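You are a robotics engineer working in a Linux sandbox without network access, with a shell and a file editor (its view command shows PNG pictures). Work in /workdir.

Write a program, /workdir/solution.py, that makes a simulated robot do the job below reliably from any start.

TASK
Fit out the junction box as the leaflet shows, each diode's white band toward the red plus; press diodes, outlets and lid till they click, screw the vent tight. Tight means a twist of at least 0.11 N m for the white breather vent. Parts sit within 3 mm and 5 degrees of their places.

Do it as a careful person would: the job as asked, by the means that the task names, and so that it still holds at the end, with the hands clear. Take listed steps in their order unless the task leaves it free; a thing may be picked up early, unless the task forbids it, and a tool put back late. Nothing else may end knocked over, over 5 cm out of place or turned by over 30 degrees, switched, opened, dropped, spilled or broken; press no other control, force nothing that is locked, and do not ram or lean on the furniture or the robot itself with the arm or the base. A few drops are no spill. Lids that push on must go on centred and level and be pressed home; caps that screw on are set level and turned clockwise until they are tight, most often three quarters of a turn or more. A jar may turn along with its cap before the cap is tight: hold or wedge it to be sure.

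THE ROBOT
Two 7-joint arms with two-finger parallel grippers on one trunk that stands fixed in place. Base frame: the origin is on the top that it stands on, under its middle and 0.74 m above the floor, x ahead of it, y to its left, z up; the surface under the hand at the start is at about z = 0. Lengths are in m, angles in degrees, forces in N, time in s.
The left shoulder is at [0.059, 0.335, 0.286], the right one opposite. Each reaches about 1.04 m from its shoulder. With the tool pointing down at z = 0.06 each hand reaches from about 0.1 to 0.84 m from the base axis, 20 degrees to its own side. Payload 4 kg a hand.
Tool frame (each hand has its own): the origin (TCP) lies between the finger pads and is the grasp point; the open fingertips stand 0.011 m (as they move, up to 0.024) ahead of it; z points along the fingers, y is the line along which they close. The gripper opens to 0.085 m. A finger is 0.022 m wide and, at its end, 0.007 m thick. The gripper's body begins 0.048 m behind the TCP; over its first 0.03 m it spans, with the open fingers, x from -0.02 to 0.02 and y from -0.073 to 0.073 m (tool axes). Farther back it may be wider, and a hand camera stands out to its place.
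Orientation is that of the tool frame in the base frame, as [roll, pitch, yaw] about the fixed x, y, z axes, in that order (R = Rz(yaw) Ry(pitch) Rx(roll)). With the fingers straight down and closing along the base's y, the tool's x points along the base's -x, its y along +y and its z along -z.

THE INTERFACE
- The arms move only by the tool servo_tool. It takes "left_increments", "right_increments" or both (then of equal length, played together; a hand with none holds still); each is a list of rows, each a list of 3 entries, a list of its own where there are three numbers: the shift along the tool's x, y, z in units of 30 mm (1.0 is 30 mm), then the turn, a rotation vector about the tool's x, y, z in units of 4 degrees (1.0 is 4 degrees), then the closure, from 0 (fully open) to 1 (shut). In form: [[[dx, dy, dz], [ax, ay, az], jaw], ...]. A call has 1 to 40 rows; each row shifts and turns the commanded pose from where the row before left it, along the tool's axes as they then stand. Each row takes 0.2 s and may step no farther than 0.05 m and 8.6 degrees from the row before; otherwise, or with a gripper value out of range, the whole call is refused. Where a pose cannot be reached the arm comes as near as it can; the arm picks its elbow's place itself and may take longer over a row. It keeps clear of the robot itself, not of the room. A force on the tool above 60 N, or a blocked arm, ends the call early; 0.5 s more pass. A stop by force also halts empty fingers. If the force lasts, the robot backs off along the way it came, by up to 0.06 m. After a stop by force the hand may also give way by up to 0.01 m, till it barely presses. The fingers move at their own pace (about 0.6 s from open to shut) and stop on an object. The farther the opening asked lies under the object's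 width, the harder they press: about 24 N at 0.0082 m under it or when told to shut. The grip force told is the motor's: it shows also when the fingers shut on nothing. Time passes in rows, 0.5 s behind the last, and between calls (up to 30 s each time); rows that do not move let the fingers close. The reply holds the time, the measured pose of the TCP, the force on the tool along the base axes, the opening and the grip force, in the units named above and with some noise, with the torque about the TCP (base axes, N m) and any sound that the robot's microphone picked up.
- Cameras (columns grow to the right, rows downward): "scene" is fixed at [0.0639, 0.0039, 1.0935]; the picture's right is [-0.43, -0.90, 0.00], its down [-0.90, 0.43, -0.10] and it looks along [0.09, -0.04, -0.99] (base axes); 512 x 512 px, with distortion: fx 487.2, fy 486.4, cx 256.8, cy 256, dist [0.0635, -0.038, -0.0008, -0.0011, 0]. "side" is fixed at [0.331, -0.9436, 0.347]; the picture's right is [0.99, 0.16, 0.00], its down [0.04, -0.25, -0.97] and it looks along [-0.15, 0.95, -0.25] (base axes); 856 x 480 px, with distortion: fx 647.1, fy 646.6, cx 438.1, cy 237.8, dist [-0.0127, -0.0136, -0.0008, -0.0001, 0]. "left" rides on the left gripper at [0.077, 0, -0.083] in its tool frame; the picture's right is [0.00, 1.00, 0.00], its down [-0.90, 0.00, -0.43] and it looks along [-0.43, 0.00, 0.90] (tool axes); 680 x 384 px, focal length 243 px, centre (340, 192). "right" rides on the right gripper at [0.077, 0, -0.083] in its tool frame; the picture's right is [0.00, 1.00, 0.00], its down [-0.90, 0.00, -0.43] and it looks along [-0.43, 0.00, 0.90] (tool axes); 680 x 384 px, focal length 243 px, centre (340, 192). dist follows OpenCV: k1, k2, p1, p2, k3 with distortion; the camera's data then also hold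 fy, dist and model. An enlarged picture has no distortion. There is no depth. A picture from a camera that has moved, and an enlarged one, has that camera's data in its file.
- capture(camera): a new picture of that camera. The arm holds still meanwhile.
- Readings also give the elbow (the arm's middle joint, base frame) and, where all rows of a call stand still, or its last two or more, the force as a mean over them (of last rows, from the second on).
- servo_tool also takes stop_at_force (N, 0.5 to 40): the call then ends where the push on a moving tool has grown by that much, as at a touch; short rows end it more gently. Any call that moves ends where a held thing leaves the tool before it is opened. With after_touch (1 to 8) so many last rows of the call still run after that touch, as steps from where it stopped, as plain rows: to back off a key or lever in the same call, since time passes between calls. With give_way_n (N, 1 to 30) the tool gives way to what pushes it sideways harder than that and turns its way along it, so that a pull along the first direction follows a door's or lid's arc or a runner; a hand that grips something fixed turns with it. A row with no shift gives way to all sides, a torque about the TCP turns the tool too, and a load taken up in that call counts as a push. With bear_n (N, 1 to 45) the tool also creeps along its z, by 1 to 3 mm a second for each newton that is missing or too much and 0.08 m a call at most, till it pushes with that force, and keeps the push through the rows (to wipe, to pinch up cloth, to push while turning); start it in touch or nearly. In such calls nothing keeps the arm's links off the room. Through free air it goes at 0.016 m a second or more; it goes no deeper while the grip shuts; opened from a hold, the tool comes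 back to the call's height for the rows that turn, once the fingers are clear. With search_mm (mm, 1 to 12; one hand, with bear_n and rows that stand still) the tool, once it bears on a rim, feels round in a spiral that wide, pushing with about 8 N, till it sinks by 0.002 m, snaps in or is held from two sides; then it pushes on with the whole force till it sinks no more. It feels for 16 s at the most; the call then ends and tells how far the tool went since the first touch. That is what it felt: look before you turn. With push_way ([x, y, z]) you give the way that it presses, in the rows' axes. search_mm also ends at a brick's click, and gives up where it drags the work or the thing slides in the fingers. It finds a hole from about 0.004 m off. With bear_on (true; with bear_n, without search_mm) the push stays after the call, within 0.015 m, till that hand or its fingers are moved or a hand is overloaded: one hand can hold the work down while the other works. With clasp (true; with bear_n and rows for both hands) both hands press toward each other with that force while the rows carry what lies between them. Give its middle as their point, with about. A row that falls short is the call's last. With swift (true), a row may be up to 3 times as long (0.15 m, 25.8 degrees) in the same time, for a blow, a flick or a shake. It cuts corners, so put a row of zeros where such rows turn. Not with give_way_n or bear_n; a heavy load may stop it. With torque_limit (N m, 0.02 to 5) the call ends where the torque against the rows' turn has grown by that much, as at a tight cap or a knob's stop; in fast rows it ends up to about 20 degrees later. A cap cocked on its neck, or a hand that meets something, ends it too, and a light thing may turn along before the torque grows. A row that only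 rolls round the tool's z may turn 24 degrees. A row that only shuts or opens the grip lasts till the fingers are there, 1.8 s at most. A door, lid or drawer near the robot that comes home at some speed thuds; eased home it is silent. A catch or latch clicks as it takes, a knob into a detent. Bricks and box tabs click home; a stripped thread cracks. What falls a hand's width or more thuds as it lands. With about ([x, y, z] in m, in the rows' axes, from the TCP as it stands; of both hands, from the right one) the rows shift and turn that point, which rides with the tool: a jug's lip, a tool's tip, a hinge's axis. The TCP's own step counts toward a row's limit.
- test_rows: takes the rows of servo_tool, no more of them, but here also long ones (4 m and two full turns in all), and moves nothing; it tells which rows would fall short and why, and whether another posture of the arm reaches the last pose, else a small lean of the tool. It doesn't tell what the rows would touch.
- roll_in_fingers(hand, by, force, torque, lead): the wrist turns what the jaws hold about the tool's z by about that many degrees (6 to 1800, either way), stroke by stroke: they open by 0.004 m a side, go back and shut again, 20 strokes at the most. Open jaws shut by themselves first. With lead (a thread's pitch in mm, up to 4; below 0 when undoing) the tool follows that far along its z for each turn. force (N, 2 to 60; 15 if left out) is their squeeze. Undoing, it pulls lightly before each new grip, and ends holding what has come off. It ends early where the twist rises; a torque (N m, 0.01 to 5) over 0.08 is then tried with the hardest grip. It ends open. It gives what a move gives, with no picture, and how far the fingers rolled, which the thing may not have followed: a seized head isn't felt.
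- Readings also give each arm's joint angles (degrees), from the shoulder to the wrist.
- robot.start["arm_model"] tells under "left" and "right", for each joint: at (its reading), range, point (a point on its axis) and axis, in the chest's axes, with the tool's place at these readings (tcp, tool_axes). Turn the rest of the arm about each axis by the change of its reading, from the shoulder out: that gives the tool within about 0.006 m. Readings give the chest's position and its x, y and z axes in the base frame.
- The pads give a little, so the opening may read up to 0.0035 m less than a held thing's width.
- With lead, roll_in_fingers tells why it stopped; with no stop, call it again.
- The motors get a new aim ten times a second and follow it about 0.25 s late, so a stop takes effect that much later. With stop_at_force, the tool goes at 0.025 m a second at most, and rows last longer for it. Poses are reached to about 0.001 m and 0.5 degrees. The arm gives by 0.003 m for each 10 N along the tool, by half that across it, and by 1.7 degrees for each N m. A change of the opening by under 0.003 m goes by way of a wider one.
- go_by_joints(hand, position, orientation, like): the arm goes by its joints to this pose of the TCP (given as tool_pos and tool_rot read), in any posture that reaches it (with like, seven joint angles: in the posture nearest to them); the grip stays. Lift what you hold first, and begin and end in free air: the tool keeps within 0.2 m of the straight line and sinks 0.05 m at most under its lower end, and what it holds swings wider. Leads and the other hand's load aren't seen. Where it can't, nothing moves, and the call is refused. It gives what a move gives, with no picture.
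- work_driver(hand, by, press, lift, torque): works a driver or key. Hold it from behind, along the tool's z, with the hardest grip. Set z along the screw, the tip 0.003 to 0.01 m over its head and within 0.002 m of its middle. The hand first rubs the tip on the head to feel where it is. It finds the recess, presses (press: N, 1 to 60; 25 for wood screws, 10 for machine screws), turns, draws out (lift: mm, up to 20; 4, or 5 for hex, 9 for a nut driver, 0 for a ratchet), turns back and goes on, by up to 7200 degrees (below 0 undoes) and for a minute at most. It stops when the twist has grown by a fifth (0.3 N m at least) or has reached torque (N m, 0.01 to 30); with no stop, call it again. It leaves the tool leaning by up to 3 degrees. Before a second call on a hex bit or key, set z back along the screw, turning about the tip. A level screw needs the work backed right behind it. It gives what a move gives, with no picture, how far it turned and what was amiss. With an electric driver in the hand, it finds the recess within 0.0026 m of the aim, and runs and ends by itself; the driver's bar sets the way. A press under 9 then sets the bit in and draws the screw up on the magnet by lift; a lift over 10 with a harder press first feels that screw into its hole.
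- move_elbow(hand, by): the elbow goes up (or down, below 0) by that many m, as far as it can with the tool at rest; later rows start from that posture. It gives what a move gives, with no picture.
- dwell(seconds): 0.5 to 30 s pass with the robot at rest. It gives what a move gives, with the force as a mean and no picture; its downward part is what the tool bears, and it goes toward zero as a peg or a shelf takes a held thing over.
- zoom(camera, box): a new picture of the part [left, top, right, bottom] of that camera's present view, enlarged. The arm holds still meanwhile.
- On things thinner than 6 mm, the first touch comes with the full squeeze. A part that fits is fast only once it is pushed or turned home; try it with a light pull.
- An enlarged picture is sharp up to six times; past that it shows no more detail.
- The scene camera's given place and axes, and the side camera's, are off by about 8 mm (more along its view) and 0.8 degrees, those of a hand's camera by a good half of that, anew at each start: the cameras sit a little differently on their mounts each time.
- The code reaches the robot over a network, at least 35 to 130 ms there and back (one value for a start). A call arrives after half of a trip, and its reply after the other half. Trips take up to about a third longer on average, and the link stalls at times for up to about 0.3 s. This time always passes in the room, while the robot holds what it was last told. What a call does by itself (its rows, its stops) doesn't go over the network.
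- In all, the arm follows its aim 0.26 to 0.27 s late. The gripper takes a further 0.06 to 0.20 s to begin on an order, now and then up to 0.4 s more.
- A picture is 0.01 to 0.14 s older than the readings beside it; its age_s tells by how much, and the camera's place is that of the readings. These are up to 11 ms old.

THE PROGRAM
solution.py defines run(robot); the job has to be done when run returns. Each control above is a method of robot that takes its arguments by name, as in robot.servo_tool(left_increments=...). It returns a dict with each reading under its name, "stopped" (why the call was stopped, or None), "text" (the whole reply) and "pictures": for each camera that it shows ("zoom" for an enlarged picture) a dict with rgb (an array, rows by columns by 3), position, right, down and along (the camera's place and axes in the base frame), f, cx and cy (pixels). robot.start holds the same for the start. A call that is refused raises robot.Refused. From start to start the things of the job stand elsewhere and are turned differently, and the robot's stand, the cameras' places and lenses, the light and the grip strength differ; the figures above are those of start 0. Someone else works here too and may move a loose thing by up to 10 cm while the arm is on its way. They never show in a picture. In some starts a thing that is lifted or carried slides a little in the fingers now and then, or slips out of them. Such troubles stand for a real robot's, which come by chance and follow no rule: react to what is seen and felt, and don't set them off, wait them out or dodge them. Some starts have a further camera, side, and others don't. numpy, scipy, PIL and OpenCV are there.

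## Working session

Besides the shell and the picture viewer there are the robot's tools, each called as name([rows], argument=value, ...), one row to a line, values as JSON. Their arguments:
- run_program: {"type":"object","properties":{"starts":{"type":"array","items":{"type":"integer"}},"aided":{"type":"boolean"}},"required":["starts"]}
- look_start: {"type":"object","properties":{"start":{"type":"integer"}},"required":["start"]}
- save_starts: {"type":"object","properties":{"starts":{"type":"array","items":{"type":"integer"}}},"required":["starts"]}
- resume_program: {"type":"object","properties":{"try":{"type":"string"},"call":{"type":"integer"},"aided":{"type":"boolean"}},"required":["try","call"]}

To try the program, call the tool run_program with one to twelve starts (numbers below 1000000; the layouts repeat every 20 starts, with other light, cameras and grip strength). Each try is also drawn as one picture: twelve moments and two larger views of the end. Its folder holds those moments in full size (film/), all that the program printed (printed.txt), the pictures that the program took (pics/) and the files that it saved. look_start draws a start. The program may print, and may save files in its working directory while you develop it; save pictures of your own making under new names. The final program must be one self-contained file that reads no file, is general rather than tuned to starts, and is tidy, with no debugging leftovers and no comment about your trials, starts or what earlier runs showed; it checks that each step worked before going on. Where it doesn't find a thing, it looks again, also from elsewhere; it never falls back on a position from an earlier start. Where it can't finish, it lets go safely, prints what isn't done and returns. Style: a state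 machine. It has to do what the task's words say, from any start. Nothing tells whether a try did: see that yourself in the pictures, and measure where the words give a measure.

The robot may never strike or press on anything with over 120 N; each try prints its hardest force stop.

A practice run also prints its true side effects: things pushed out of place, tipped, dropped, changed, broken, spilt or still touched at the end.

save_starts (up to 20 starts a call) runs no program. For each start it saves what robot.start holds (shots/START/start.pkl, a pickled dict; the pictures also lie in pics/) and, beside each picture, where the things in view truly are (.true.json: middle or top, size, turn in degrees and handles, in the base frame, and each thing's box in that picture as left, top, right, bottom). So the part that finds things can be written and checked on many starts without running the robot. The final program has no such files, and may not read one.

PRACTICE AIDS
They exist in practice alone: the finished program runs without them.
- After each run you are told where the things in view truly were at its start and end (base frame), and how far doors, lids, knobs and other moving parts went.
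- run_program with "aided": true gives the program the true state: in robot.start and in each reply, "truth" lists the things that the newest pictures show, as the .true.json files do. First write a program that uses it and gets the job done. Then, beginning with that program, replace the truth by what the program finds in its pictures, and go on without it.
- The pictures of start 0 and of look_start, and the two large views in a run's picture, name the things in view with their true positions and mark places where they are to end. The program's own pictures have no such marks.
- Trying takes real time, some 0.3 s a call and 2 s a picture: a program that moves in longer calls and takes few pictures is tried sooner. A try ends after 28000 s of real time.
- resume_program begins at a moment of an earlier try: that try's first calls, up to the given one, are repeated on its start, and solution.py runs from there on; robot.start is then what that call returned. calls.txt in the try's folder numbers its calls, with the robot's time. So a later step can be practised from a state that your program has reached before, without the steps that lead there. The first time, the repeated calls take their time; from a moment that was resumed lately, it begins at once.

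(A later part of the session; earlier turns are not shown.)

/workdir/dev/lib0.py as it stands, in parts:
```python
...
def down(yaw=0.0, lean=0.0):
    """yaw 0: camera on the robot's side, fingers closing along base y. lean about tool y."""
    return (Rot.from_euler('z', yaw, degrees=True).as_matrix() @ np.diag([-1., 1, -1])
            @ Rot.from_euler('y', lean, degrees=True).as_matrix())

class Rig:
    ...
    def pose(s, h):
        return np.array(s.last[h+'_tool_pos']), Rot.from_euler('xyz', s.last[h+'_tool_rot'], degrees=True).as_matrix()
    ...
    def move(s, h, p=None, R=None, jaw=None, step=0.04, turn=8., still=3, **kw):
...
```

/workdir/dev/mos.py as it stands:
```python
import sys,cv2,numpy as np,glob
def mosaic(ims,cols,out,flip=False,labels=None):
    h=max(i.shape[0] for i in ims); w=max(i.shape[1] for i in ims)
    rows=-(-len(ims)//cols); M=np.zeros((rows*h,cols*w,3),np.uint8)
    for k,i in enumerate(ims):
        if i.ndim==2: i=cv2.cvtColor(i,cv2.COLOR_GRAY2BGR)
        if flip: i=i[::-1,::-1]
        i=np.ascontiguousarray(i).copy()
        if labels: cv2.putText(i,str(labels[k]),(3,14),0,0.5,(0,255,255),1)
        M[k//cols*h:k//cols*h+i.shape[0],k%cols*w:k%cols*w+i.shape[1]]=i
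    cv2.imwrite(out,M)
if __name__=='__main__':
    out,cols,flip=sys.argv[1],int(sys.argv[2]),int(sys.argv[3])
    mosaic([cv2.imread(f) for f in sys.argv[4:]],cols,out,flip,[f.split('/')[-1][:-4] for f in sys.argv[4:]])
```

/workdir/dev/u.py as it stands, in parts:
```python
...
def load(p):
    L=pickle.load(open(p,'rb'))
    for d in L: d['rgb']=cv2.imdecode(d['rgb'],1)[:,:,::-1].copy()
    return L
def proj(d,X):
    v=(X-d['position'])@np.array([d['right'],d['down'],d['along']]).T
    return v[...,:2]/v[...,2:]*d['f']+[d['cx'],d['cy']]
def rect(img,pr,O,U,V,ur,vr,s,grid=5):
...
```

run_program(starts=[0])

```text
start 0: the program ran to its end; ended at 100 s after 72 calls; force stops 0; side effects: none; picture: runs/008_start0/film.png
truly, at the start (base frame, m): brass terminal block middle [0.181, -0.068, 0.005], turned 87.0 degrees; brass terminal block middle [0.493, 0.075, 0.005], turned 7.0 degrees; brass terminal block middle [0.157, 0.243, 0.005], turned 107.0 degrees; brass terminal block middle [0.498, -0.159, 0.005], turned -107.0 degrees; bypass diode middle [0.259, 0.055, 0.01], turned 89.0 degrees; bypass diode middle [0.512, -0.01, 0.01], turned 124.0 degrees; bypass diode middle [0.278, 0.215, 0.01], turned 79.0 degrees; red cable outlet middle [0.338, -0.26, 0.01], turned 92.0 degrees; blue cable outlet middle [0.08, -0.208, 0.01], turned 92.0 degrees; finned lid middle [0.456, -0.283, 0.011], turned 102.0 degrees; white breather vent middle [0.284, -0.109, 0.01], turned -91.0 degrees; scrap tray middle [0.428, 0.33, 0.015], turned -90.0 degrees; diode board middle [0.408, 0.11, 0.006], turned -90.0 degrees; worn wheel middle [0.288, 0.34, 0.013], turned -90.0 degrees; roller leaflet middle [0.637, 0.48, 0.133], turned -90.0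 degrees; junction box housing middle [0.378, -0.08, 0.021], turned -90.0 degrees
truly, at the end (base frame, m): brass terminal block middle [0.181, -0.068, 0.005], turned 87.0 degrees; brass terminal block middle [0.493, 0.075, 0.005], turned 7.0 degrees; brass terminal block middle [0.157, 0.243, 0.005], turned 107.0 degrees; brass terminal block middle [0.498, -0.159, 0.005], turned -107.0 degrees; bypass diode middle [0.259, 0.055, 0.01], turned 89.0 degrees; bypass diode middle [0.512, -0.01, 0.01], turned 124.0 degrees; bypass diode middle [0.278, 0.215, 0.01], turned 79.0 degrees; red cable outlet middle [0.338, -0.26, 0.01], turned 92.0 degrees; blue cable outlet middle [0.08, -0.208, 0.01], turned 92.0 degrees; finned lid middle [0.456, -0.283, 0.011], turned 102.0 degrees; white breather vent middle [0.284, -0.109, 0.01], turned -91.0 degrees; junction box housing middle [0.378, -0.08, 0.021], turned -90.0 degrees; diode board middle [0.408, 0.11, 0.006], turned -90.0 degrees; scrap tray middle [0.428, 0.33, 0.015], turned -90.0 degrees; worn wheel middle [0.288, 0.34, 0.013], turned -90.0 degrees; roller leaflet middle [0.637, 0.48, 0.133], turned -90.0 degrees
.7, -18.2, 120.9, 24.0, 26.6, 2.6]
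move right [ 0.22 -0.    0.  ] err [-0.4 -0.6 24.2] [ 0.1  0.  -0. ] F [-0.5, 0.4, 0.4] w 0.0216 0.1 stopped in row 10 (right hand): the force on the tool changed by as much as was asked; the commanded pose now lies on the row's line, as far along as the tool got t 84.8 rt 1.6 [52.0, 37.7, -16.4, 121.5, 25.2, 23.9, 1.5]
    84.8 [0.2196, -0.0006, 0.0242] [-180.0, -0.1, 90.0] [-0.5, 0.4, 0.4] 0.0216 stopped in row 10 (right hand): the force on the tool changed by as much as was asked; the commanded pose now lies on the row's line, as far along as the tool got ["stopped in row 10 (right hand): the force on the tool changed by as much as was asked; the commanded pose now lies on the row's line, as far along as the tool got"]
    86.0 [0.2198, -0.0004, 0.0242] [-180.0, -0.1, 90.0] [0.1, -0.3, 0.7] 0.0216 None []
    87.7 [0.2198, -0.0004, 0.0241] [-180.0, -0.1, 90.0] [-1.1, -0.7, 9.9] 0.0216 None []
    88.8 [0.2198, -0.0004, 0.0241] [-180.0, -0.1, 90.0] [-0.2, -1.7, 10.6] 0.0216 None []
move right [ 0.22 -0.    0.04] err [-0.8  0.5 -4.3] [-0.2  0.1  0.1] F [-0.9, -0.3, 0.6] w 0.0216 0.0 None t 90.2 rt 0.7 [51.0, 36.4, -18.0, 120.6, 24.1, 26.6, 2.5]
move right [ 0.22 -0.    0.04] err [0.7 0.3 0. ] [ 0.2 -0.1  0.1] F [-0.6, 0.0, -1.2] w 0.0 18.2 None t 91.8 rt 1.4 [50.7, 35.7, -18.2, 120.9, 24.1, 26.6, 2.7]
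move right [ 0.22 -0.    0.  ] err [ 0.4 -0.5 23.9] [ 0.2 -0.1 -0. ] F [-0.1, 0.1, 1.0] w 0.0 17.9 stopped in row 11 (right hand): the force on the tool changed by as much as was asked; the commanded pose now lies on the row's line, as far along as the tool got t 94.6 rt 1.6 [52.0, 37.7, -16.3, 121.5, 25.4, 23.7, 1.6]
    94.6 [0.2204, -0.0005, 0.0239] [179.9, -0.2, 90.0] [-0.1, 0.1, 1.0] 0.0 stopped in row 11 (right hand): the force on the tool changed by as much as was asked; the commanded pose now lies on the row's line, as far along as the tool got ["stopped in row 11 (right hand): the force on the tool changed by as much as was asked; the commanded pose now lies on the row's line, as far along as the tool got"]
    95.7 [0.2205, -0.0005, 0.024] [179.9, -0.2, 90.0] [0.3, 0.5, 0.4] 0.0 None []
    97.3 [0.2204, -0.0005, 0.0239] [179.8, -0.1, 90.0] [-0.9, -2.7, 9.6] 0.0 None []
    98.4 [0.2204, -0.0005, 0.0239] [179.8, -0.1, 90.0] [-0.9, -1.6, 10.1] 0.0 None []
move right [ 0.22 -0.    0.04] err [ 0.6  0.2 -4.1] [-0.3  0.1  0.1] F [0.5, -0.2, 0.6] w 0.0 18.1 None t 99.8 rt 0.8 [50.9, 36.4, -18.0, 120.5, 24.2, 26.8, 2.7]
```

```bash
cd /workdir; sed -e 's/move right //; s/ rt .*//' runs/008_start0/printed.txt | cut -c1-330 | head -56
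```

```text
[ 0.384 -0.04   0.08 ] err [ 0.4 -0.7  0. ] [-0.  -0.1 -0.2] F [0.0, 0.4, -0.3] w 0.0853 0.1 None t 3.4
[ 0.384 -0.04   0.08 ] err [0.  0.  0.2] [ 0.  -0.1  0.3] F [0.8, 0.2, 1.1] w 0.0853 0.1 None t 4.6
[ 0.384 -0.04   0.08 ] err [0.1 0.  0.3] [-0.  -0.1 -0.2] F [0.5, -0.2, 0.1] w 0.0853 0.0 None t 5.8
[ 0.384 -0.04   0.08 ] err [-0.4  0.3 -1. ] [0.2 0.4 0.3] F [0.1, -0.4, -0.4] w 0.0853 0.0 None t 7.0
[ 0.384 -0.04   0.08 ] err [-0.2 -0.2  0.9] [ 0.   0.  -0.2] F [0.3, 0.1, 0.2] w 0.0853 0.0 None t 8.3
    9.3 [0.3837, -0.0402, 0.0808] [-180.0, 0.0, 89.8] [0.0, 0.1, 0.4] 0.0853 None []
    10.4 [0.3837, -0.0402, 0.0808] [-180.0, 0.0, 89.8] [0.3, -0.9, -0.2] 0.0853 None []
    11.4 [0.3837, -0.0402, 0.0808] [-180.0, 0.0, 89.8] [0.1, 0.7, 0.2] 0.0853 None []
    12.4 [0.3837, -0.0402, 0.0808] [-180.0, 0.0, 89.8] [-0.2, 0.0, 0.6] 0.0853 None []
[ 0.384 -0.12   0.07 ] err [ 1.  -0.7  0.3] [ 0.1 -0.1 -0.2] F [0.7, -0.9, 0.3] w 0.0853 0.1 None t 13.7
[ 0.384 -0.12   0.07 ] err [-0.1  0.4  0. ] [-0.4  0.2  0.3] F [-0.1, 0.7, 0.5] w 0.0853 0.1 None t 14.5
[ 0.384 -0.12   0.07 ] err [-0.6 -0.2 -0.4] [-0.  -0.  -0.2] F [-0.6, 0.3, -0.8] w 0.0853 0.1 None t 15.3
[ 0.384 -0.12   0.07 ] err [-0.5  0.  -0.3] [-0.  -0.  -0.2] F [-0.5, 0.2, 0.5] w 0.0853 0.1 None t 16.1
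[ 0.384 -0.12   0.07 ] err [ 1.1  0.5 -0.5] [ 0.  -0.   0.3] F [0.3, -0.3, 0.6] w 0.0853 0.0 None t 16.9
    18.0 [0.385, -0.1195, 0.0706] [180.0, 0.0, 90.3] [-0.3, 0.3, 0.2] 0.0853 None []
    19.1 [0.3849, -0.1195, 0.0706] [180.0, 0.0, 90.3] [0.4, -0.3, 0.1] 0.0853 None []
    20.1 [0.3849, -0.1195, 0.0706] [180.0, 0.0, 90.3] [-0.9, 0.7, 0.5] 0.0853 None []
    21.1 [0.3849, -0.1195, 0.0706] [180.0, 0.0, 90.3] [-0.3, 0.3, 1.0] 0.0853 None []
[ 0.31 -0.12  0.08] err [-0.3  0.1 -0.2] [ 0.2 -0.2  0.1] F [-0.2, 0.4, -0.4] w 0.0853 0.0 None t 24.3
[ 0.31 -0.12  0.08] err [ 0.   0.4 -0.4] [-0.2 -0.   0.1] F [-0.3, 0.4, 0.0] w 0.0853 0.1 None t 25.3
[ 0.31 -0.12  0.08] err [-0.1  0.3 -0.3] [-0.3 -0.   0.1] F [-0.5, -1.1, -0.6] w 0.0853 0.0 None t 26.4
[ 0.31 -0.12  0.08] err [-0.5 -0.2  0.3] [ 0.2 -0.2 -0.4] F [-0.3, -0.4, -0.2] w 0.0853 0.1 None t 27.4
[ 0.31 -0.12  0.08] err [ 0.5 -0.2  0.4] [0.4 0.3 0.1] F [0.2, 0.1, 0.5] w 0.0853 0.1 None t 28.4
    29.4 [0.3105, -0.1203, 0.0804] [-179.6, 0.3, 0.1] [0.1, 0.0, 0.3] 0.0853 None []
    30.8 [0.3105, -0.1203, 0.0804] [-179.6, 0.3, 0.1] [-0.3, 0.0, 0.1] 0.0853 None []
    31.8 [0.3105, -0.1203, 0.0804] [-179.6, 0.3, 0.1] [-0.4, 0.2, 0.0] 0.0853 None []
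    32.8 [0.3105, -0.1203, 0.0804] [-179.6, 0.3, 0.1] [0.1, 0.2, -0.2] 0.0853 None []
[ 0.31 -0.12  0.08] err [ 0.3 -0.1  0.2] [-0.3 -0.1  0.1] F [-0.9, -0.2, -0.3] w 0.0853 0.0 None t 38.2
[ 0.31 -0.12  0.08] err [0.3 0.  0.3] [-0.2 -0.2 -0. ] F [-0.4, 0.2, -0.3] w 0.0853 0.1 None t 39.2
[ 0.31 -0.12  0.08] err [0.4 0.  0.2] [ 0.   0.3 -0. ] F [0.6, 1.1, 0.4] w 0.0853 0.1 None t 40.2
[ 0.31 -0.12  0.08] err [-0.4  0.2  0. ] [ 0.4  0.1 -0. ] F [0.7, 0.1, -0.5] w 0.0853 0.1 None t 41.2
[ 0.31 -0.12  0.08] err [-0.5 -0.2 -0.2] [-0.3 -0.2 -0. ] F [1.2, 0.2, -0.6] w 0.0853 0.0 None t 42.2
    43.3 [0.3095, -0.1202, 0.0798] [-179.8, 0.2, 180.0] [0.4, -0.2, -0.7] 0.0853 None []
    44.4 [0.3095, -0.1202, 0.0798] [-179.8, 0.2, 180.0] [0.4, -0.3, -0.5] 0.0853 None []
    45.4 [0.3095, -0.1202, 0.0798] [-179.8, 0.2, 180.0] [0.3, 0.6, 0.4] 0.0853 None []
    46.4 [0.3095, -0.1202, 0.0798] [-179.8, 0.2, 180.0] [-0.2, 0.0, 0.3] 0.0853 None []
[ 0.24 -0.02  0.08] err [0.2 0.2 0. ] [ 0.   0.  -0.1] F [0.0, 0.3, 0.9] w 0.0853 0.1 None t 50.0
[ 0.22 -0.    0.04] err [-0.1 -0.1 -0.3] [ 0.   0.  -0.1] F [0.2, 0.2, 1.0] w 0.0853 0.0 None t 51.9
[ 0.22 -0.    0.  ] err [-0.1 -0.7 10.8] [ 0.   0.  -0.1] F [-0.9, 0.1, 1.4] w 0.0853 0.8 stopped in row 17 (right hand): the force on the tool changed by as much as was asked; the commanded pose now lies on the row's line, as far along as the tool got t 55.9
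    55.9 [0.2199, -0.0007, 0.0108] [-180.0, 0.0, 89.9] [-0.9, 0.1, 1.4] 0.0853 stopped in row 17 (right hand): the force on the tool changed by as much as was asked; the commanded pose now lies on the row's line, as far along as the tool got ["stopped in row 17 (right hand): the force on the tool changed by as much as was asked;
    57.0 [0.2201, -0.0006, 0.0109] [-180.0, 0.0, 89.9] [0.4, -0.2, 0.1] 0.0853 None []
    58.6 [0.2201, -0.0005, 0.0107] [-180.0, 0.0, 89.9] [-0.6, -2.4, 9.9] 0.0854 None []
    59.7 [0.2201, -0.0005, 0.0107] [-180.0, 0.0, 89.9] [-0.7, -1.7, 10.2] 0.0854 None []
[ 0.22 -0.    0.04] err [-0.7 -0.5 -3. ] [-0.   0.   0.4] F [-0.9, 0.2, -0.3] w 0.085 0.1 None t 61.1
[ 0.22 -0.    0.04] err [ 0.1  0.3 -0.2] [ 0.   0.  -0.1] F [-0.5, 0.8, -0.4] w 0.0642 0.0 None t 62.7
[ 0.22 -0.    0.  ] err [ 0.2  0.6 18. ] [ 0.   0.  -0.1] F [-0.2, 0.2, 0.2] w 0.0644 0.1 stopped in row 13 (right hand): the force on the tool changed by as much as was asked; the commanded pose now lies on the row's line, as far along as the tool got t 65.9
    65.9 [0.2202, 0.0006, 0.018] [-180.0, 0.0, 89.9] [-0.2, 0.2, 0.2] 0.0644 stopped in row 13 (right hand): the force on the tool changed by as much as was asked; the commanded pose now lies on the row's line, as far along as the tool got ["stopped in row 13 (right hand): the force on the tool changed by as much as was asked; t
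    67.0 [0.2204, 0.0006, 0.018] [-180.0, 0.0, 89.9] [-0.1, -0.8, 1.1] 0.0644 None []
    68.6 [0.2207, 0.0006, 0.0175] [-179.9, 0.0, 89.9] [-0.2, -2.1, 10.4] 0.0653 None []
    69.7 [0.2207, 0.0006, 0.0175] [-179.9, 0.0, 89.9] [-0.5, -1.4, 10.2] 0.0653 None []
[ 0.22 -0.    0.04] err [ 0.2 -0.2 -9.4] [ 0.   0.  -0.1] F [0.2, 0.1, 0.4] w 0.0641 0.0 stopped in row 3 (right hand): the held thing left the tool; the commanded pose is now the measured one t 70.8
[ 0.22 -0.    0.04] err [-0.1 -0.6  0.3] [ 0.   0.  -0.1] F [0.5, -0.2, -0.1] w 0.0421 0.0 None t 72.4
[ 0.22 -0.    0.  ] err [ 0.3 -0.3 22.1] [ 0.   0.  -0.1] F [-0.2, 0.2, 0.7] w 0.0421 0.1 stopped in row 11 (right hand): the force on the tool changed by as much as was asked; the commanded pose now lies on the row's line, as far along as the tool got t 75.4
    75.4 [0.2203, -0.0003, 0.0221] [-180.0, 0.0, 89.9] [-0.2, 0.2, 0.7] 0.0421 stopped in row 11 (right hand): the force on the tool changed by as much as was asked; the commanded pose now lies on the row's line, as far along as the tool got ["stopped in row 11 (right hand): the force on the tool changed by as much as was asked;
    76.5 [0.2204, -0.0002, 0.0221] [-180.0, 0.0, 89.9] [0.3, -0.5, 0.9] 0.0421 None []
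    78.1 [0.2207, -0.0002, 0.0219] [-179.9, 0.0, 89.9] [-1.0, -2.2, 10.5] 0.0425 None []
```

```bash
cd /workdir; cat > dev/e1.py <<'E'
def run(robot):
    g = Rig(robot); h = 'right'
    g.move(h, [0.384, -0.04, 0.12], down(-90))
    for name, row, n, kw in (('x', [[.15/30,0,0],[0,0,0],0], 14, {}), ('y', [[0,.15/30,0],[0,0,0],0], 14, {}), ('z', [[0,0,.15/30],[0,0,0],0], 10, {}), ('rz', [[0,0,0],[0,0,.1/4],0], 10, {}), ('rx', [[0,0,0],[.1/4,0,0],0], 10, {}), ('Z', [[0,0,2/30],[0,0,0],0], 8, {}), ('b', [[0,0,0],[0,0,0],0], 3, dict(bear_n=5)), ('sx', [[.15/30,0,0],[0,0,0],0], 8, dict(stop_at_force=5))):
        p0, R0 = g.pose(h)
        for i in range(n):
            g.last = robot.servo_tool(right_increments=[row, [[0,0,0],[0,0,0],0]], **kw)
            p, R = g.pose(h)
            print(name, np.round(R0.T@(p-p0)*1000, 1).tolist(), np.round(Rot.from_matrix(R0.T@R).as_rotvec(degrees=True), 1).tolist(), g.last[h+'_tool_pos'], g.last[h+'_joint angles'])
    print('\n'*40+'.'*2000)
E
cat dev/lib0.py dev/e1.py > solution.py
```

```text
(no output)
```

run_program(starts=[0], aided=true)

```text
start 0: the program ran to its end; ended at 81 s after 78 calls; force stops 0; side effects: none; picture: runs/009_start0/film.png
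truly, at the start (base frame, m): brass terminal block middle [0.181, -0.068, 0.005], turned 87.0 degrees; brass terminal block middle [0.493, 0.075, 0.005], turned 7.0 degrees; brass terminal block middle [0.157, 0.243, 0.005], turned 107.0 degrees; brass terminal block middle [0.498, -0.159, 0.005], turned -107.0 degrees; bypass diode middle [0.259, 0.055, 0.01], turned 89.0 degrees; bypass diode middle [0.512, -0.01, 0.01], turned 124.0 degrees; bypass diode middle [0.278, 0.215, 0.01], turned 79.0 degrees; red cable outlet middle [0.338, -0.26, 0.01], turned 92.0 degrees; blue cable outlet middle [0.08, -0.208, 0.01], turned 92.0 degrees; finned lid middle [0.456, -0.283, 0.011], turned 102.0 degrees; white breather vent middle [0.284, -0.109, 0.01], turned -91.0 degrees; scrap tray middle [0.428, 0.33, 0.015], turned -90.0 degrees; diode board middle [0.408, 0.11, 0.006], turned -90.0 degrees; worn wheel middle [0.288, 0.34, 0.013], turned -90.0 degrees; roller leaflet middle [0.637, 0.48, 0.133], turned -90.0 degrees; junction box housing middle [0.378, -0.08, 0.021], turned -90.0 degrees
truly, at the end (base frame, m): brass terminal block middle [0.181, -0.068, 0.005], turned 87.0 degrees; brass terminal block middle [0.493, 0.075, 0.005], turned 7.0 degrees; brass terminal block middle [0.157, 0.243, 0.005], turned 107.0 degrees; brass terminal block middle [0.498, -0.159, 0.005], turned -107.0 degrees; bypass diode middle [0.259, 0.055, 0.01], turned 89.0 degrees; bypass diode middle [0.512, -0.01, 0.01], turned 124.0 degrees; bypass diode middle [0.278, 0.215, 0.01], turned 79.0 degrees; red cable outlet middle [0.338, -0.26, 0.01], turned 92.0 degrees; blue cable outlet middle [0.08, -0.208, 0.01], turned 92.0 degrees; finned lid middle [0.456, -0.283,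 0.011], turned 102.0 degrees; white breather vent middle [0.284, -0.109, 0.01], turned -91.0 degrees; junction box housing middle [0.378, -0.08, 0.021], turned -90.0 degrees; diode board middle [0.408, 0.11, 0.006], turned -90.0 degrees; junction box leaflet middle [0.637, -0.08, 0.133], turned -90.0 degrees; scrap tray middle [0.428, 0.33, 0.015], turned -90.0 degrees; worn wheel middle [0.288, 0.34, 0.013], turned -90.0 degrees
25.9, 104.5, 20.9, 44.3, 28.5]
sx [-0.1, 0.3, 0.1] [0.0, 0.1, -0.0] [0.3852, -0.039, 0.0905] [23.7, 36.7, -25.9, 104.5, 20.9, 44.3, 28.5]
sx [-0.1, 0.3, 0.1] [0.0, 0.1, -0.0] [0.3852, -0.039, 0.0905] [23.7, 36.7, -25.9, 104.5, 20.9, 44.3, 28.5]
sx [-0.1, 0.3, 0.1] [0.0, 0.1, -0.0] [0.3852, -0.039, 0.0905] [23.7, 36.7, -25.9, 104.5, 20.9, 44.3, 28.5]
sx [0.3, 0.2, 0.1] [0.0, 0.1, -0.0] [0.3851, -0.0386, 0.0905] [23.8, 36.7, -25.9, 104.4, 20.9, 44.3, 28.5]








































..........................................................................................................................................................................................................................................................................................................................................................................................................................................................................................................................................................................................................................................................................................................................................................................................................................................................................................................................................................................................................................................................................................................................................................................................................................................................................................................................................................................................................................................................................................................................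......................................................................................................................................................................................................................................................................................................................................................................................................................................................................................................................................................
```

```bash
cd /workdir; head -77 runs/009_start0/printed.txt | tr -d ','
```

```text
move right [ 0.384 -0.04   0.12 ] err [ 0.2 -0.9  0.2] [-0.2 -0.1 -0.1] F [0.0 0.4 -0.3] w 0.0853 0.1 None t 3.6 rt 2.0 [23.1 33.2 -27.3 103.8 20.0 47.9 29.7]
x [-0.0 0.0 -0.1] [0.0 0.0 0.0] [0.3842 -0.0409 0.1203] [23.1 33.2 -27.3 103.8 20.0 47.9 29.7]
x [-0.0 0.0 -0.1] [0.0 0.0 0.0] [0.3842 -0.0409 0.1203] [23.1 33.2 -27.3 103.8 20.0 47.9 29.7]
x [-0.0 0.0 -0.1] [0.0 0.0 0.0] [0.3842 -0.0409 0.1203] [23.1 33.2 -27.3 103.8 20.0 47.9 29.7]
x [1.1 0.4 -0.0] [0.0 0.0 0.0] [0.3846 -0.0398 0.1202] [23.2 33.3 -27.3 103.6 20.0 48.0 29.7]
x [1.0 0.4 -0.1] [0.0 0.0 0.0] [0.3846 -0.0399 0.1203] [23.2 33.3 -27.3 103.6 20.0 48.0 29.7]
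x [1.0 0.4 -0.1] [0.0 0.0 0.0] [0.3846 -0.0399 0.1203] [23.2 33.3 -27.3 103.6 20.0 48.0 29.7]
x [1.0 0.4 -0.1] [0.0 0.0 0.0] [0.3846 -0.0399 0.1203] [23.2 33.3 -27.3 103.6 20.0 48.0 29.7]
x [1.0 0.4 -0.1] [0.0 0.0 0.0] [0.3846 -0.0399 0.1203] [23.2 33.3 -27.3 103.6 20.0 48.0 29.7]
x [1.3 -0.4 -0.1] [0.0 0.0 0.0] [0.3838 -0.0396 0.1203] [23.3 33.3 -27.3 103.7 20.0 47.9 29.6]
x [1.3 -0.4 -0.1] [0.0 0.0 0.0] [0.3838 -0.0396 0.1203] [23.3 33.3 -27.3 103.7 20.0 47.9 29.6]
x [1.3 -0.4 -0.1] [0.0 0.0 0.0] [0.3838 -0.0396 0.1203] [23.3 33.3 -27.3 103.7 20.0 47.9 29.6]
x [1.3 -0.4 -0.1] [0.0 0.0 0.0] [0.3838 -0.0396 0.1203] [23.3 33.3 -27.3 103.7 20.0 47.9 29.6]
x [1.7 -0.2 -0.0] [0.0 0.0 0.0] [0.384 -0.0392 0.1202] [23.3 33.3 -27.3 103.6 20.0 48.0 29.6]
x [1.7 -0.1 -0.2] [-0.0 0.1 0.0] [0.3841 -0.0392 0.1204] [23.3 33.3 -27.3 103.6 20.0 48.0 29.6]
y [0.0 0.0 0.0] [0.0 -0.1 -0.0] [0.3841 -0.0392 0.1204] [23.3 33.3 -27.3 103.6 20.0 48.0 29.6]
y [0.0 0.0 0.0] [0.0 -0.1 -0.0] [0.3841 -0.0392 0.1204] [23.3 33.3 -27.3 103.6 20.0 48.0 29.6]
y [0.0 0.0 0.0] [0.0 -0.1 -0.0] [0.3841 -0.0392 0.1204] [23.3 33.3 -27.3 103.6 20.0 48.0 29.6]
y [0.0 0.0 0.0] [0.0 -0.1 -0.0] [0.3841 -0.0392 0.1204] [23.3 33.3 -27.3 103.6 20.0 48.0 29.6]
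y [1.1 0.4 -0.2] [0.0 -0.1 -0.0] [0.3845 -0.0381 0.1206] [23.4 33.4 -27.2 103.4 20.0 48.1 29.5]
y [1.1 0.4 -0.3] [0.0 -0.1 -0.0] [0.3845 -0.0381 0.1207] [23.4 33.4 -27.2 103.4 20.0 48.1 29.5]
y [1.1 0.4 -0.2] [0.0 -0.1 -0.0] [0.3845 -0.0381 0.1206] [23.4 33.4 -27.2 103.4 20.0 48.1 29.5]
y [1.1 0.4 -0.2] [0.0 -0.1 -0.0] [0.3845 -0.0381 0.1206] [23.4 33.4 -27.2 103.4 20.0 48.1 29.5]
y [0.3 1.2 0.3] [0.0 0.0 0.0] [0.3853 -0.0389 0.1201] [23.3 33.4 -27.2 103.3 20.0 48.1 29.7]
y [0.3 1.1 0.3] [0.0 -0.1 -0.0] [0.3852 -0.0389 0.1201] [23.3 33.4 -27.2 103.3 20.0 48.1 29.7]
y [0.3 1.1 0.3] [0.0 -0.1 -0.0] [0.3852 -0.0389 0.1201] [23.3 33.4 -27.2 103.3 20.0 48.1 29.7]
y [0.3 1.1 0.3] [0.0 -0.1 -0.0] [0.3852 -0.0389 0.1201] [23.3 33.4 -27.2 103.3 20.0 48.1 29.7]
y [0.3 1.1 0.3] [0.0 -0.1 -0.0] [0.3852 -0.0389 0.1201] [23.3 33.4 -27.2 103.3 20.0 48.1 29.7]
y [0.3 1.1 0.3] [0.0 -0.1 -0.0] [0.3852 -0.0389 0.1201] [23.3 33.4 -27.2 103.3 20.0 48.1 29.7]
z [0.0 0.0 0.0] [0.0 0.0 0.0] [0.3852 -0.0389 0.1201] [23.3 33.4 -27.2 103.3 20.0 48.1 29.7]
z [0.0 0.1 0.0] [0.0 0.0 0.0] [0.3853 -0.0389 0.1201] [23.3 33.4 -27.2 103.3 20.0 48.1 29.7]
z [0.0 0.0 0.0] [0.0 0.0 0.0] [0.3852 -0.0389 0.1201] [23.3 33.4 -27.2 103.3 20.0 48.1 29.7]
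z [0.1 -0.0 -0.0] [-0.0 0.1 0.0] [0.3852 -0.0388 0.1201] [23.3 33.4 -27.2 103.3 20.0 48.1 29.7]
z [0.0 0.0 0.0] [0.0 0.0 0.0] [0.3852 -0.0389 0.1201] [23.3 33.4 -27.2 103.3 20.0 48.1 29.7]
z [0.0 0.0 0.0] [0.0 0.0 0.0] [0.3852 -0.0389 0.1201] [23.3 33.4 -27.2 103.3 20.0 48.1 29.7]
z [0.0 0.0 0.0] [0.0 0.0 0.0] [0.3852 -0.0389 0.1201] [23.3 33.4 -27.2 103.3 20.0 48.1 29.7]
z [0.1 -0.0 -0.0] [-0.0 0.1 0.0] [0.3852 -0.0388 0.1201] [23.3 33.4 -27.2 103.3 20.0 48.1 29.7]
z [0.1 -0.1 0.9] [0.0 0.0 0.0] [0.3851 -0.0388 0.1192] [23.3 33.5 -27.2 103.4 20.1 47.9 29.6]
z [0.1 -0.0 0.8] [0.0 0.0 0.0] [0.3852 -0.0388 0.1193] [23.3 33.5 -27.2 103.4 20.1 47.9 29.6]
rz [0.0 0.0 0.0] [0.0 0.0 0.0] [0.3852 -0.0388 0.1193] [23.3 33.5 -27.2 103.4 20.1 47.9 29.6]
rz [0.0 0.0 0.0] [0.0 0.0 0.0] [0.3852 -0.0388 0.1193] [23.3 33.5 -27.2 103.4 20.1 47.9 29.6]
rz [0.0 0.0 0.0] [0.0 0.0 0.0] [0.3852 -0.0388 0.1193] [23.3 33.5 -27.2 103.4 20.1 47.9 29.6]
rz [0.0 0.0 0.0] [0.0 0.0 0.0] [0.3852 -0.0388 0.1193] [23.3 33.5 -27.2 103.4 20.1 47.9 29.6]
rz [0.1 -0.0 -0.0] [0.0 -0.0 0.5] [0.3852 -0.0387 0.1193] [23.4 33.5 -27.0 103.4 20.0 47.9 29.2]
rz [0.0 0.0 0.0] [0.0 -0.0 0.5] [0.3852 -0.0388 0.1193] [23.4 33.5 -27.0 103.4 20.0 47.9 29.2]
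rz [0.0 0.0 0.0] [0.0 -0.0 0.5] [0.3852 -0.0388 0.1193] [23.4 33.5 -27.0 103.4 20.0 47.9 29.2]
rz [0.0 0.0 0.0] [0.0 -0.0 0.5] [0.3852 -0.0388 0.1193] [23.4 33.5 -27.0 103.4 20.0 47.9 29.2]
rz [0.0 -0.0 0.1] [0.0 -0.0 0.5] [0.3852 -0.0388 0.1192] [23.4 33.5 -27.0 103.4 20.0 47.9 29.2]
rz [0.1 -0.0 -0.0] [0.0 0.1 1.0] [0.3852 -0.0387 0.1193] [23.5 33.5 -26.9 103.4 19.9 47.9 28.8]
rx [0.0 -0.0 0.1] [0.0 0.0 0.0] [0.3852 -0.0387 0.1192] [23.5 33.5 -26.9 103.4 19.9 47.9 28.8]
rx [0.2 -0.2 -0.0] [0.3 0.1 -0.0] [0.385 -0.0385 0.1193] [23.2 33.6 -27.1 103.3 19.7 48.0 29.1]
rx [0.2 -0.1 -0.1] [0.2 0.1 0.0] [0.3851 -0.0385 0.1194] [23.2 33.5 -27.1 103.3 19.7 48.0 29.1]
rx [0.2 -0.2 -0.1] [0.3 0.1 -0.0] [0.385 -0.0385 0.1194] [23.2 33.6 -27.1 103.3 19.7 48.0 29.1]
rx [0.2 -0.2 -0.1] [0.3 0.1 -0.0] [0.385 -0.0385 0.1194] [23.2 33.6 -27.1 103.3 19.7 48.0 29.1]
rx [0.1 -0.0 -0.0] [0.7 0.3 -0.0] [0.3852 -0.0386 0.1193] [22.7 33.7 -27.4 103.1 19.3 48.2 29.7]
rx [0.1 -0.0 -0.1] [0.7 0.3 -0.0] [0.3852 -0.0386 0.1194] [22.7 33.7 -27.4 103.1 19.3 48.2 29.7]
rx [0.1 -0.0 -0.1] [0.7 0.3 -0.0] [0.3852 -0.0386 0.1194] [22.7 33.7 -27.4 103.1 19.3 48.2 29.7]
rx [0.1 -0.0 -0.1] [0.7 0.3 -0.0] [0.3852 -0.0386 0.1194] [22.7 33.7 -27.4 103.1 19.3 48.2 29.7]
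rx [0.2 -0.0 0.1] [1.0 0.2 -0.1] [0.3852 -0.0385 0.1192] [22.6 34.0 -27.5 102.7 19.1 48.6 30.0]
Z [-0.3 -0.1 2.3] [0.1 -0.0 0.0] [0.3851 -0.0388 0.1169] [22.7 34.2 -27.4 102.9 19.2 48.3 29.9]
Z [-1.0 -0.1 4.6] [0.1 -0.1 0.0] [0.385 -0.0395 0.1146] [22.7 34.3 -27.3 103.1 19.3 47.9 29.8]
Z [-0.7 0.0 5.9] [0.1 -0.0 0.0] [0.3851 -0.0392 0.1133] [22.8 34.5 -27.2 103.2 19.4 47.8 29.7]
Z [-0.8 0.1 7.8] [0.1 -0.0 0.0] [0.3852 -0.0393 0.1114] [22.9 34.7 -27.1 103.3 19.6 47.4 29.6]
Z [-0.7 0.2 9.9] [0.1 -0.0 0.0] [0.3852 -0.0392 0.1093] [22.9 34.9 -27.0 103.4 19.7 47.1 29.5]
Z [-0.9 0.0 12.0] [0.1 -0.0 0.0] [0.385 -0.0394 0.1072] [23.0 35.0 -26.9 103.6 19.8 46.8 29.4]
Z [-0.9 0.0 14.0] [0.1 -0.0 0.0] [0.385 -0.0394 0.1052] [23.1 35.2 -26.8 103.7 19.9 46.5 29.3]
Z [-0.8 0.2 16.1] [0.1 -0.0 0.0] [0.3851 -0.0393 0.1031] [23.2 35.4 -26.7 103.8 20.1 46.2 29.2]
b [-0.1 0.3 3.7] [-0.0 -0.1 0.0] [0.3853 -0.0394 0.0994] [23.3 35.8 -26.4 104.0 20.3 45.6 29.0]
b [0.1 0.3 8.2] [0.0 0.0 0.0] [0.3853 -0.0392 0.0949] [23.5 36.3 -26.2 104.3 20.6 44.9 28.8]
b [0.4 0.0 12.5] [-0.0 -0.1 0.0] [0.3849 -0.0389 0.0906] [23.8 36.7 -25.9 104.5 20.9 44.3 28.5]
sx [-0.1 0.3 0.1] [0.0 0.1 -0.0] [0.3852 -0.039 0.0905] [23.7 36.7 -25.9 104.5 20.9 44.3 28.5]
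sx [-0.1 0.3 0.1] [0.0 0.1 -0.0] [0.3852 -0.039 0.0905] [23.7 36.7 -25.9 104.5 20.9 44.3 28.5]
sx [-0.1 0.3 0.1] [0.0 0.1 -0.0] [0.3852 -0.039 0.0905] [23.7 36.7 -25.9 104.5 20.9 44.3 28.5]
sx [-0.1 0.3 0.1] [0.0 0.1 -0.0] [0.3852 -0.039 0.0905] [23.7 36.7 -25.9 104.5 20.9 44.3 28.5]
sx [-0.1 0.3 0.1] [0.0 0.1 -0.0] [0.3852 -0.039 0.0905] [23.7 36.7 -25.9 104.5 20.9 44.3 28.5]
sx [-0.1 0.3 0.1] [0.0 0.1 -0.0] [0.3852 -0.039 0.0905] [23.7 36.7 -25.9 104.5 20.9 44.3 28.5]
sx [-0.1 0.3 0.1] [0.0 0.1 -0.0] [0.3852 -0.039 0.0905] [23.7 36.7 -25.9 104.5 20.9 44.3 28.5]
```

```bash
cd /workdir/dev; python3 - <<'E'
from u import *
L=load('../runs/006_start0/log.pkl'); M=load('../runs/007_start0/log.pkl')
ims=[]
for d in [d for d in L if d['tag']=='grip' and d['cam']=='side']:
    ims.append(rect(d['rgb'],lambda X:proj(d,X),[.36,-.45,.1],[1,0,0],[0,0,-1],(-110,90),(-160,40),2.5,grid=20))
for d in [d for d in L if d['tag']=='gripz'][2:]:
    ims.append(rect(d['rgb'],lambda X:proj(d,X),[.36,-.45,.1],[1,0,0],[0,0,-1],(-50,50),(-60,40),5,grid=10))
d=[d for d in M if d['tag']=='mast'][0]
ims.append(rect(d['rgb'],lambda X:proj(d,X),[0,0,0],[1,0,0],[0,0,-1],(-60,140),(-160,40),2.5,grid=20))
d=[d for d in M if d['tag']=='scene'][2]
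ims.append(rect(d['rgb'],lambda X:proj(d,X),[0,0,0.1],[0,-1,0],[-1,0,0],(-100,100),(-120,80),2.5,grid=20))
mosaic(ims,4,'../view/a.png')
E
```

```text
(no output)
```

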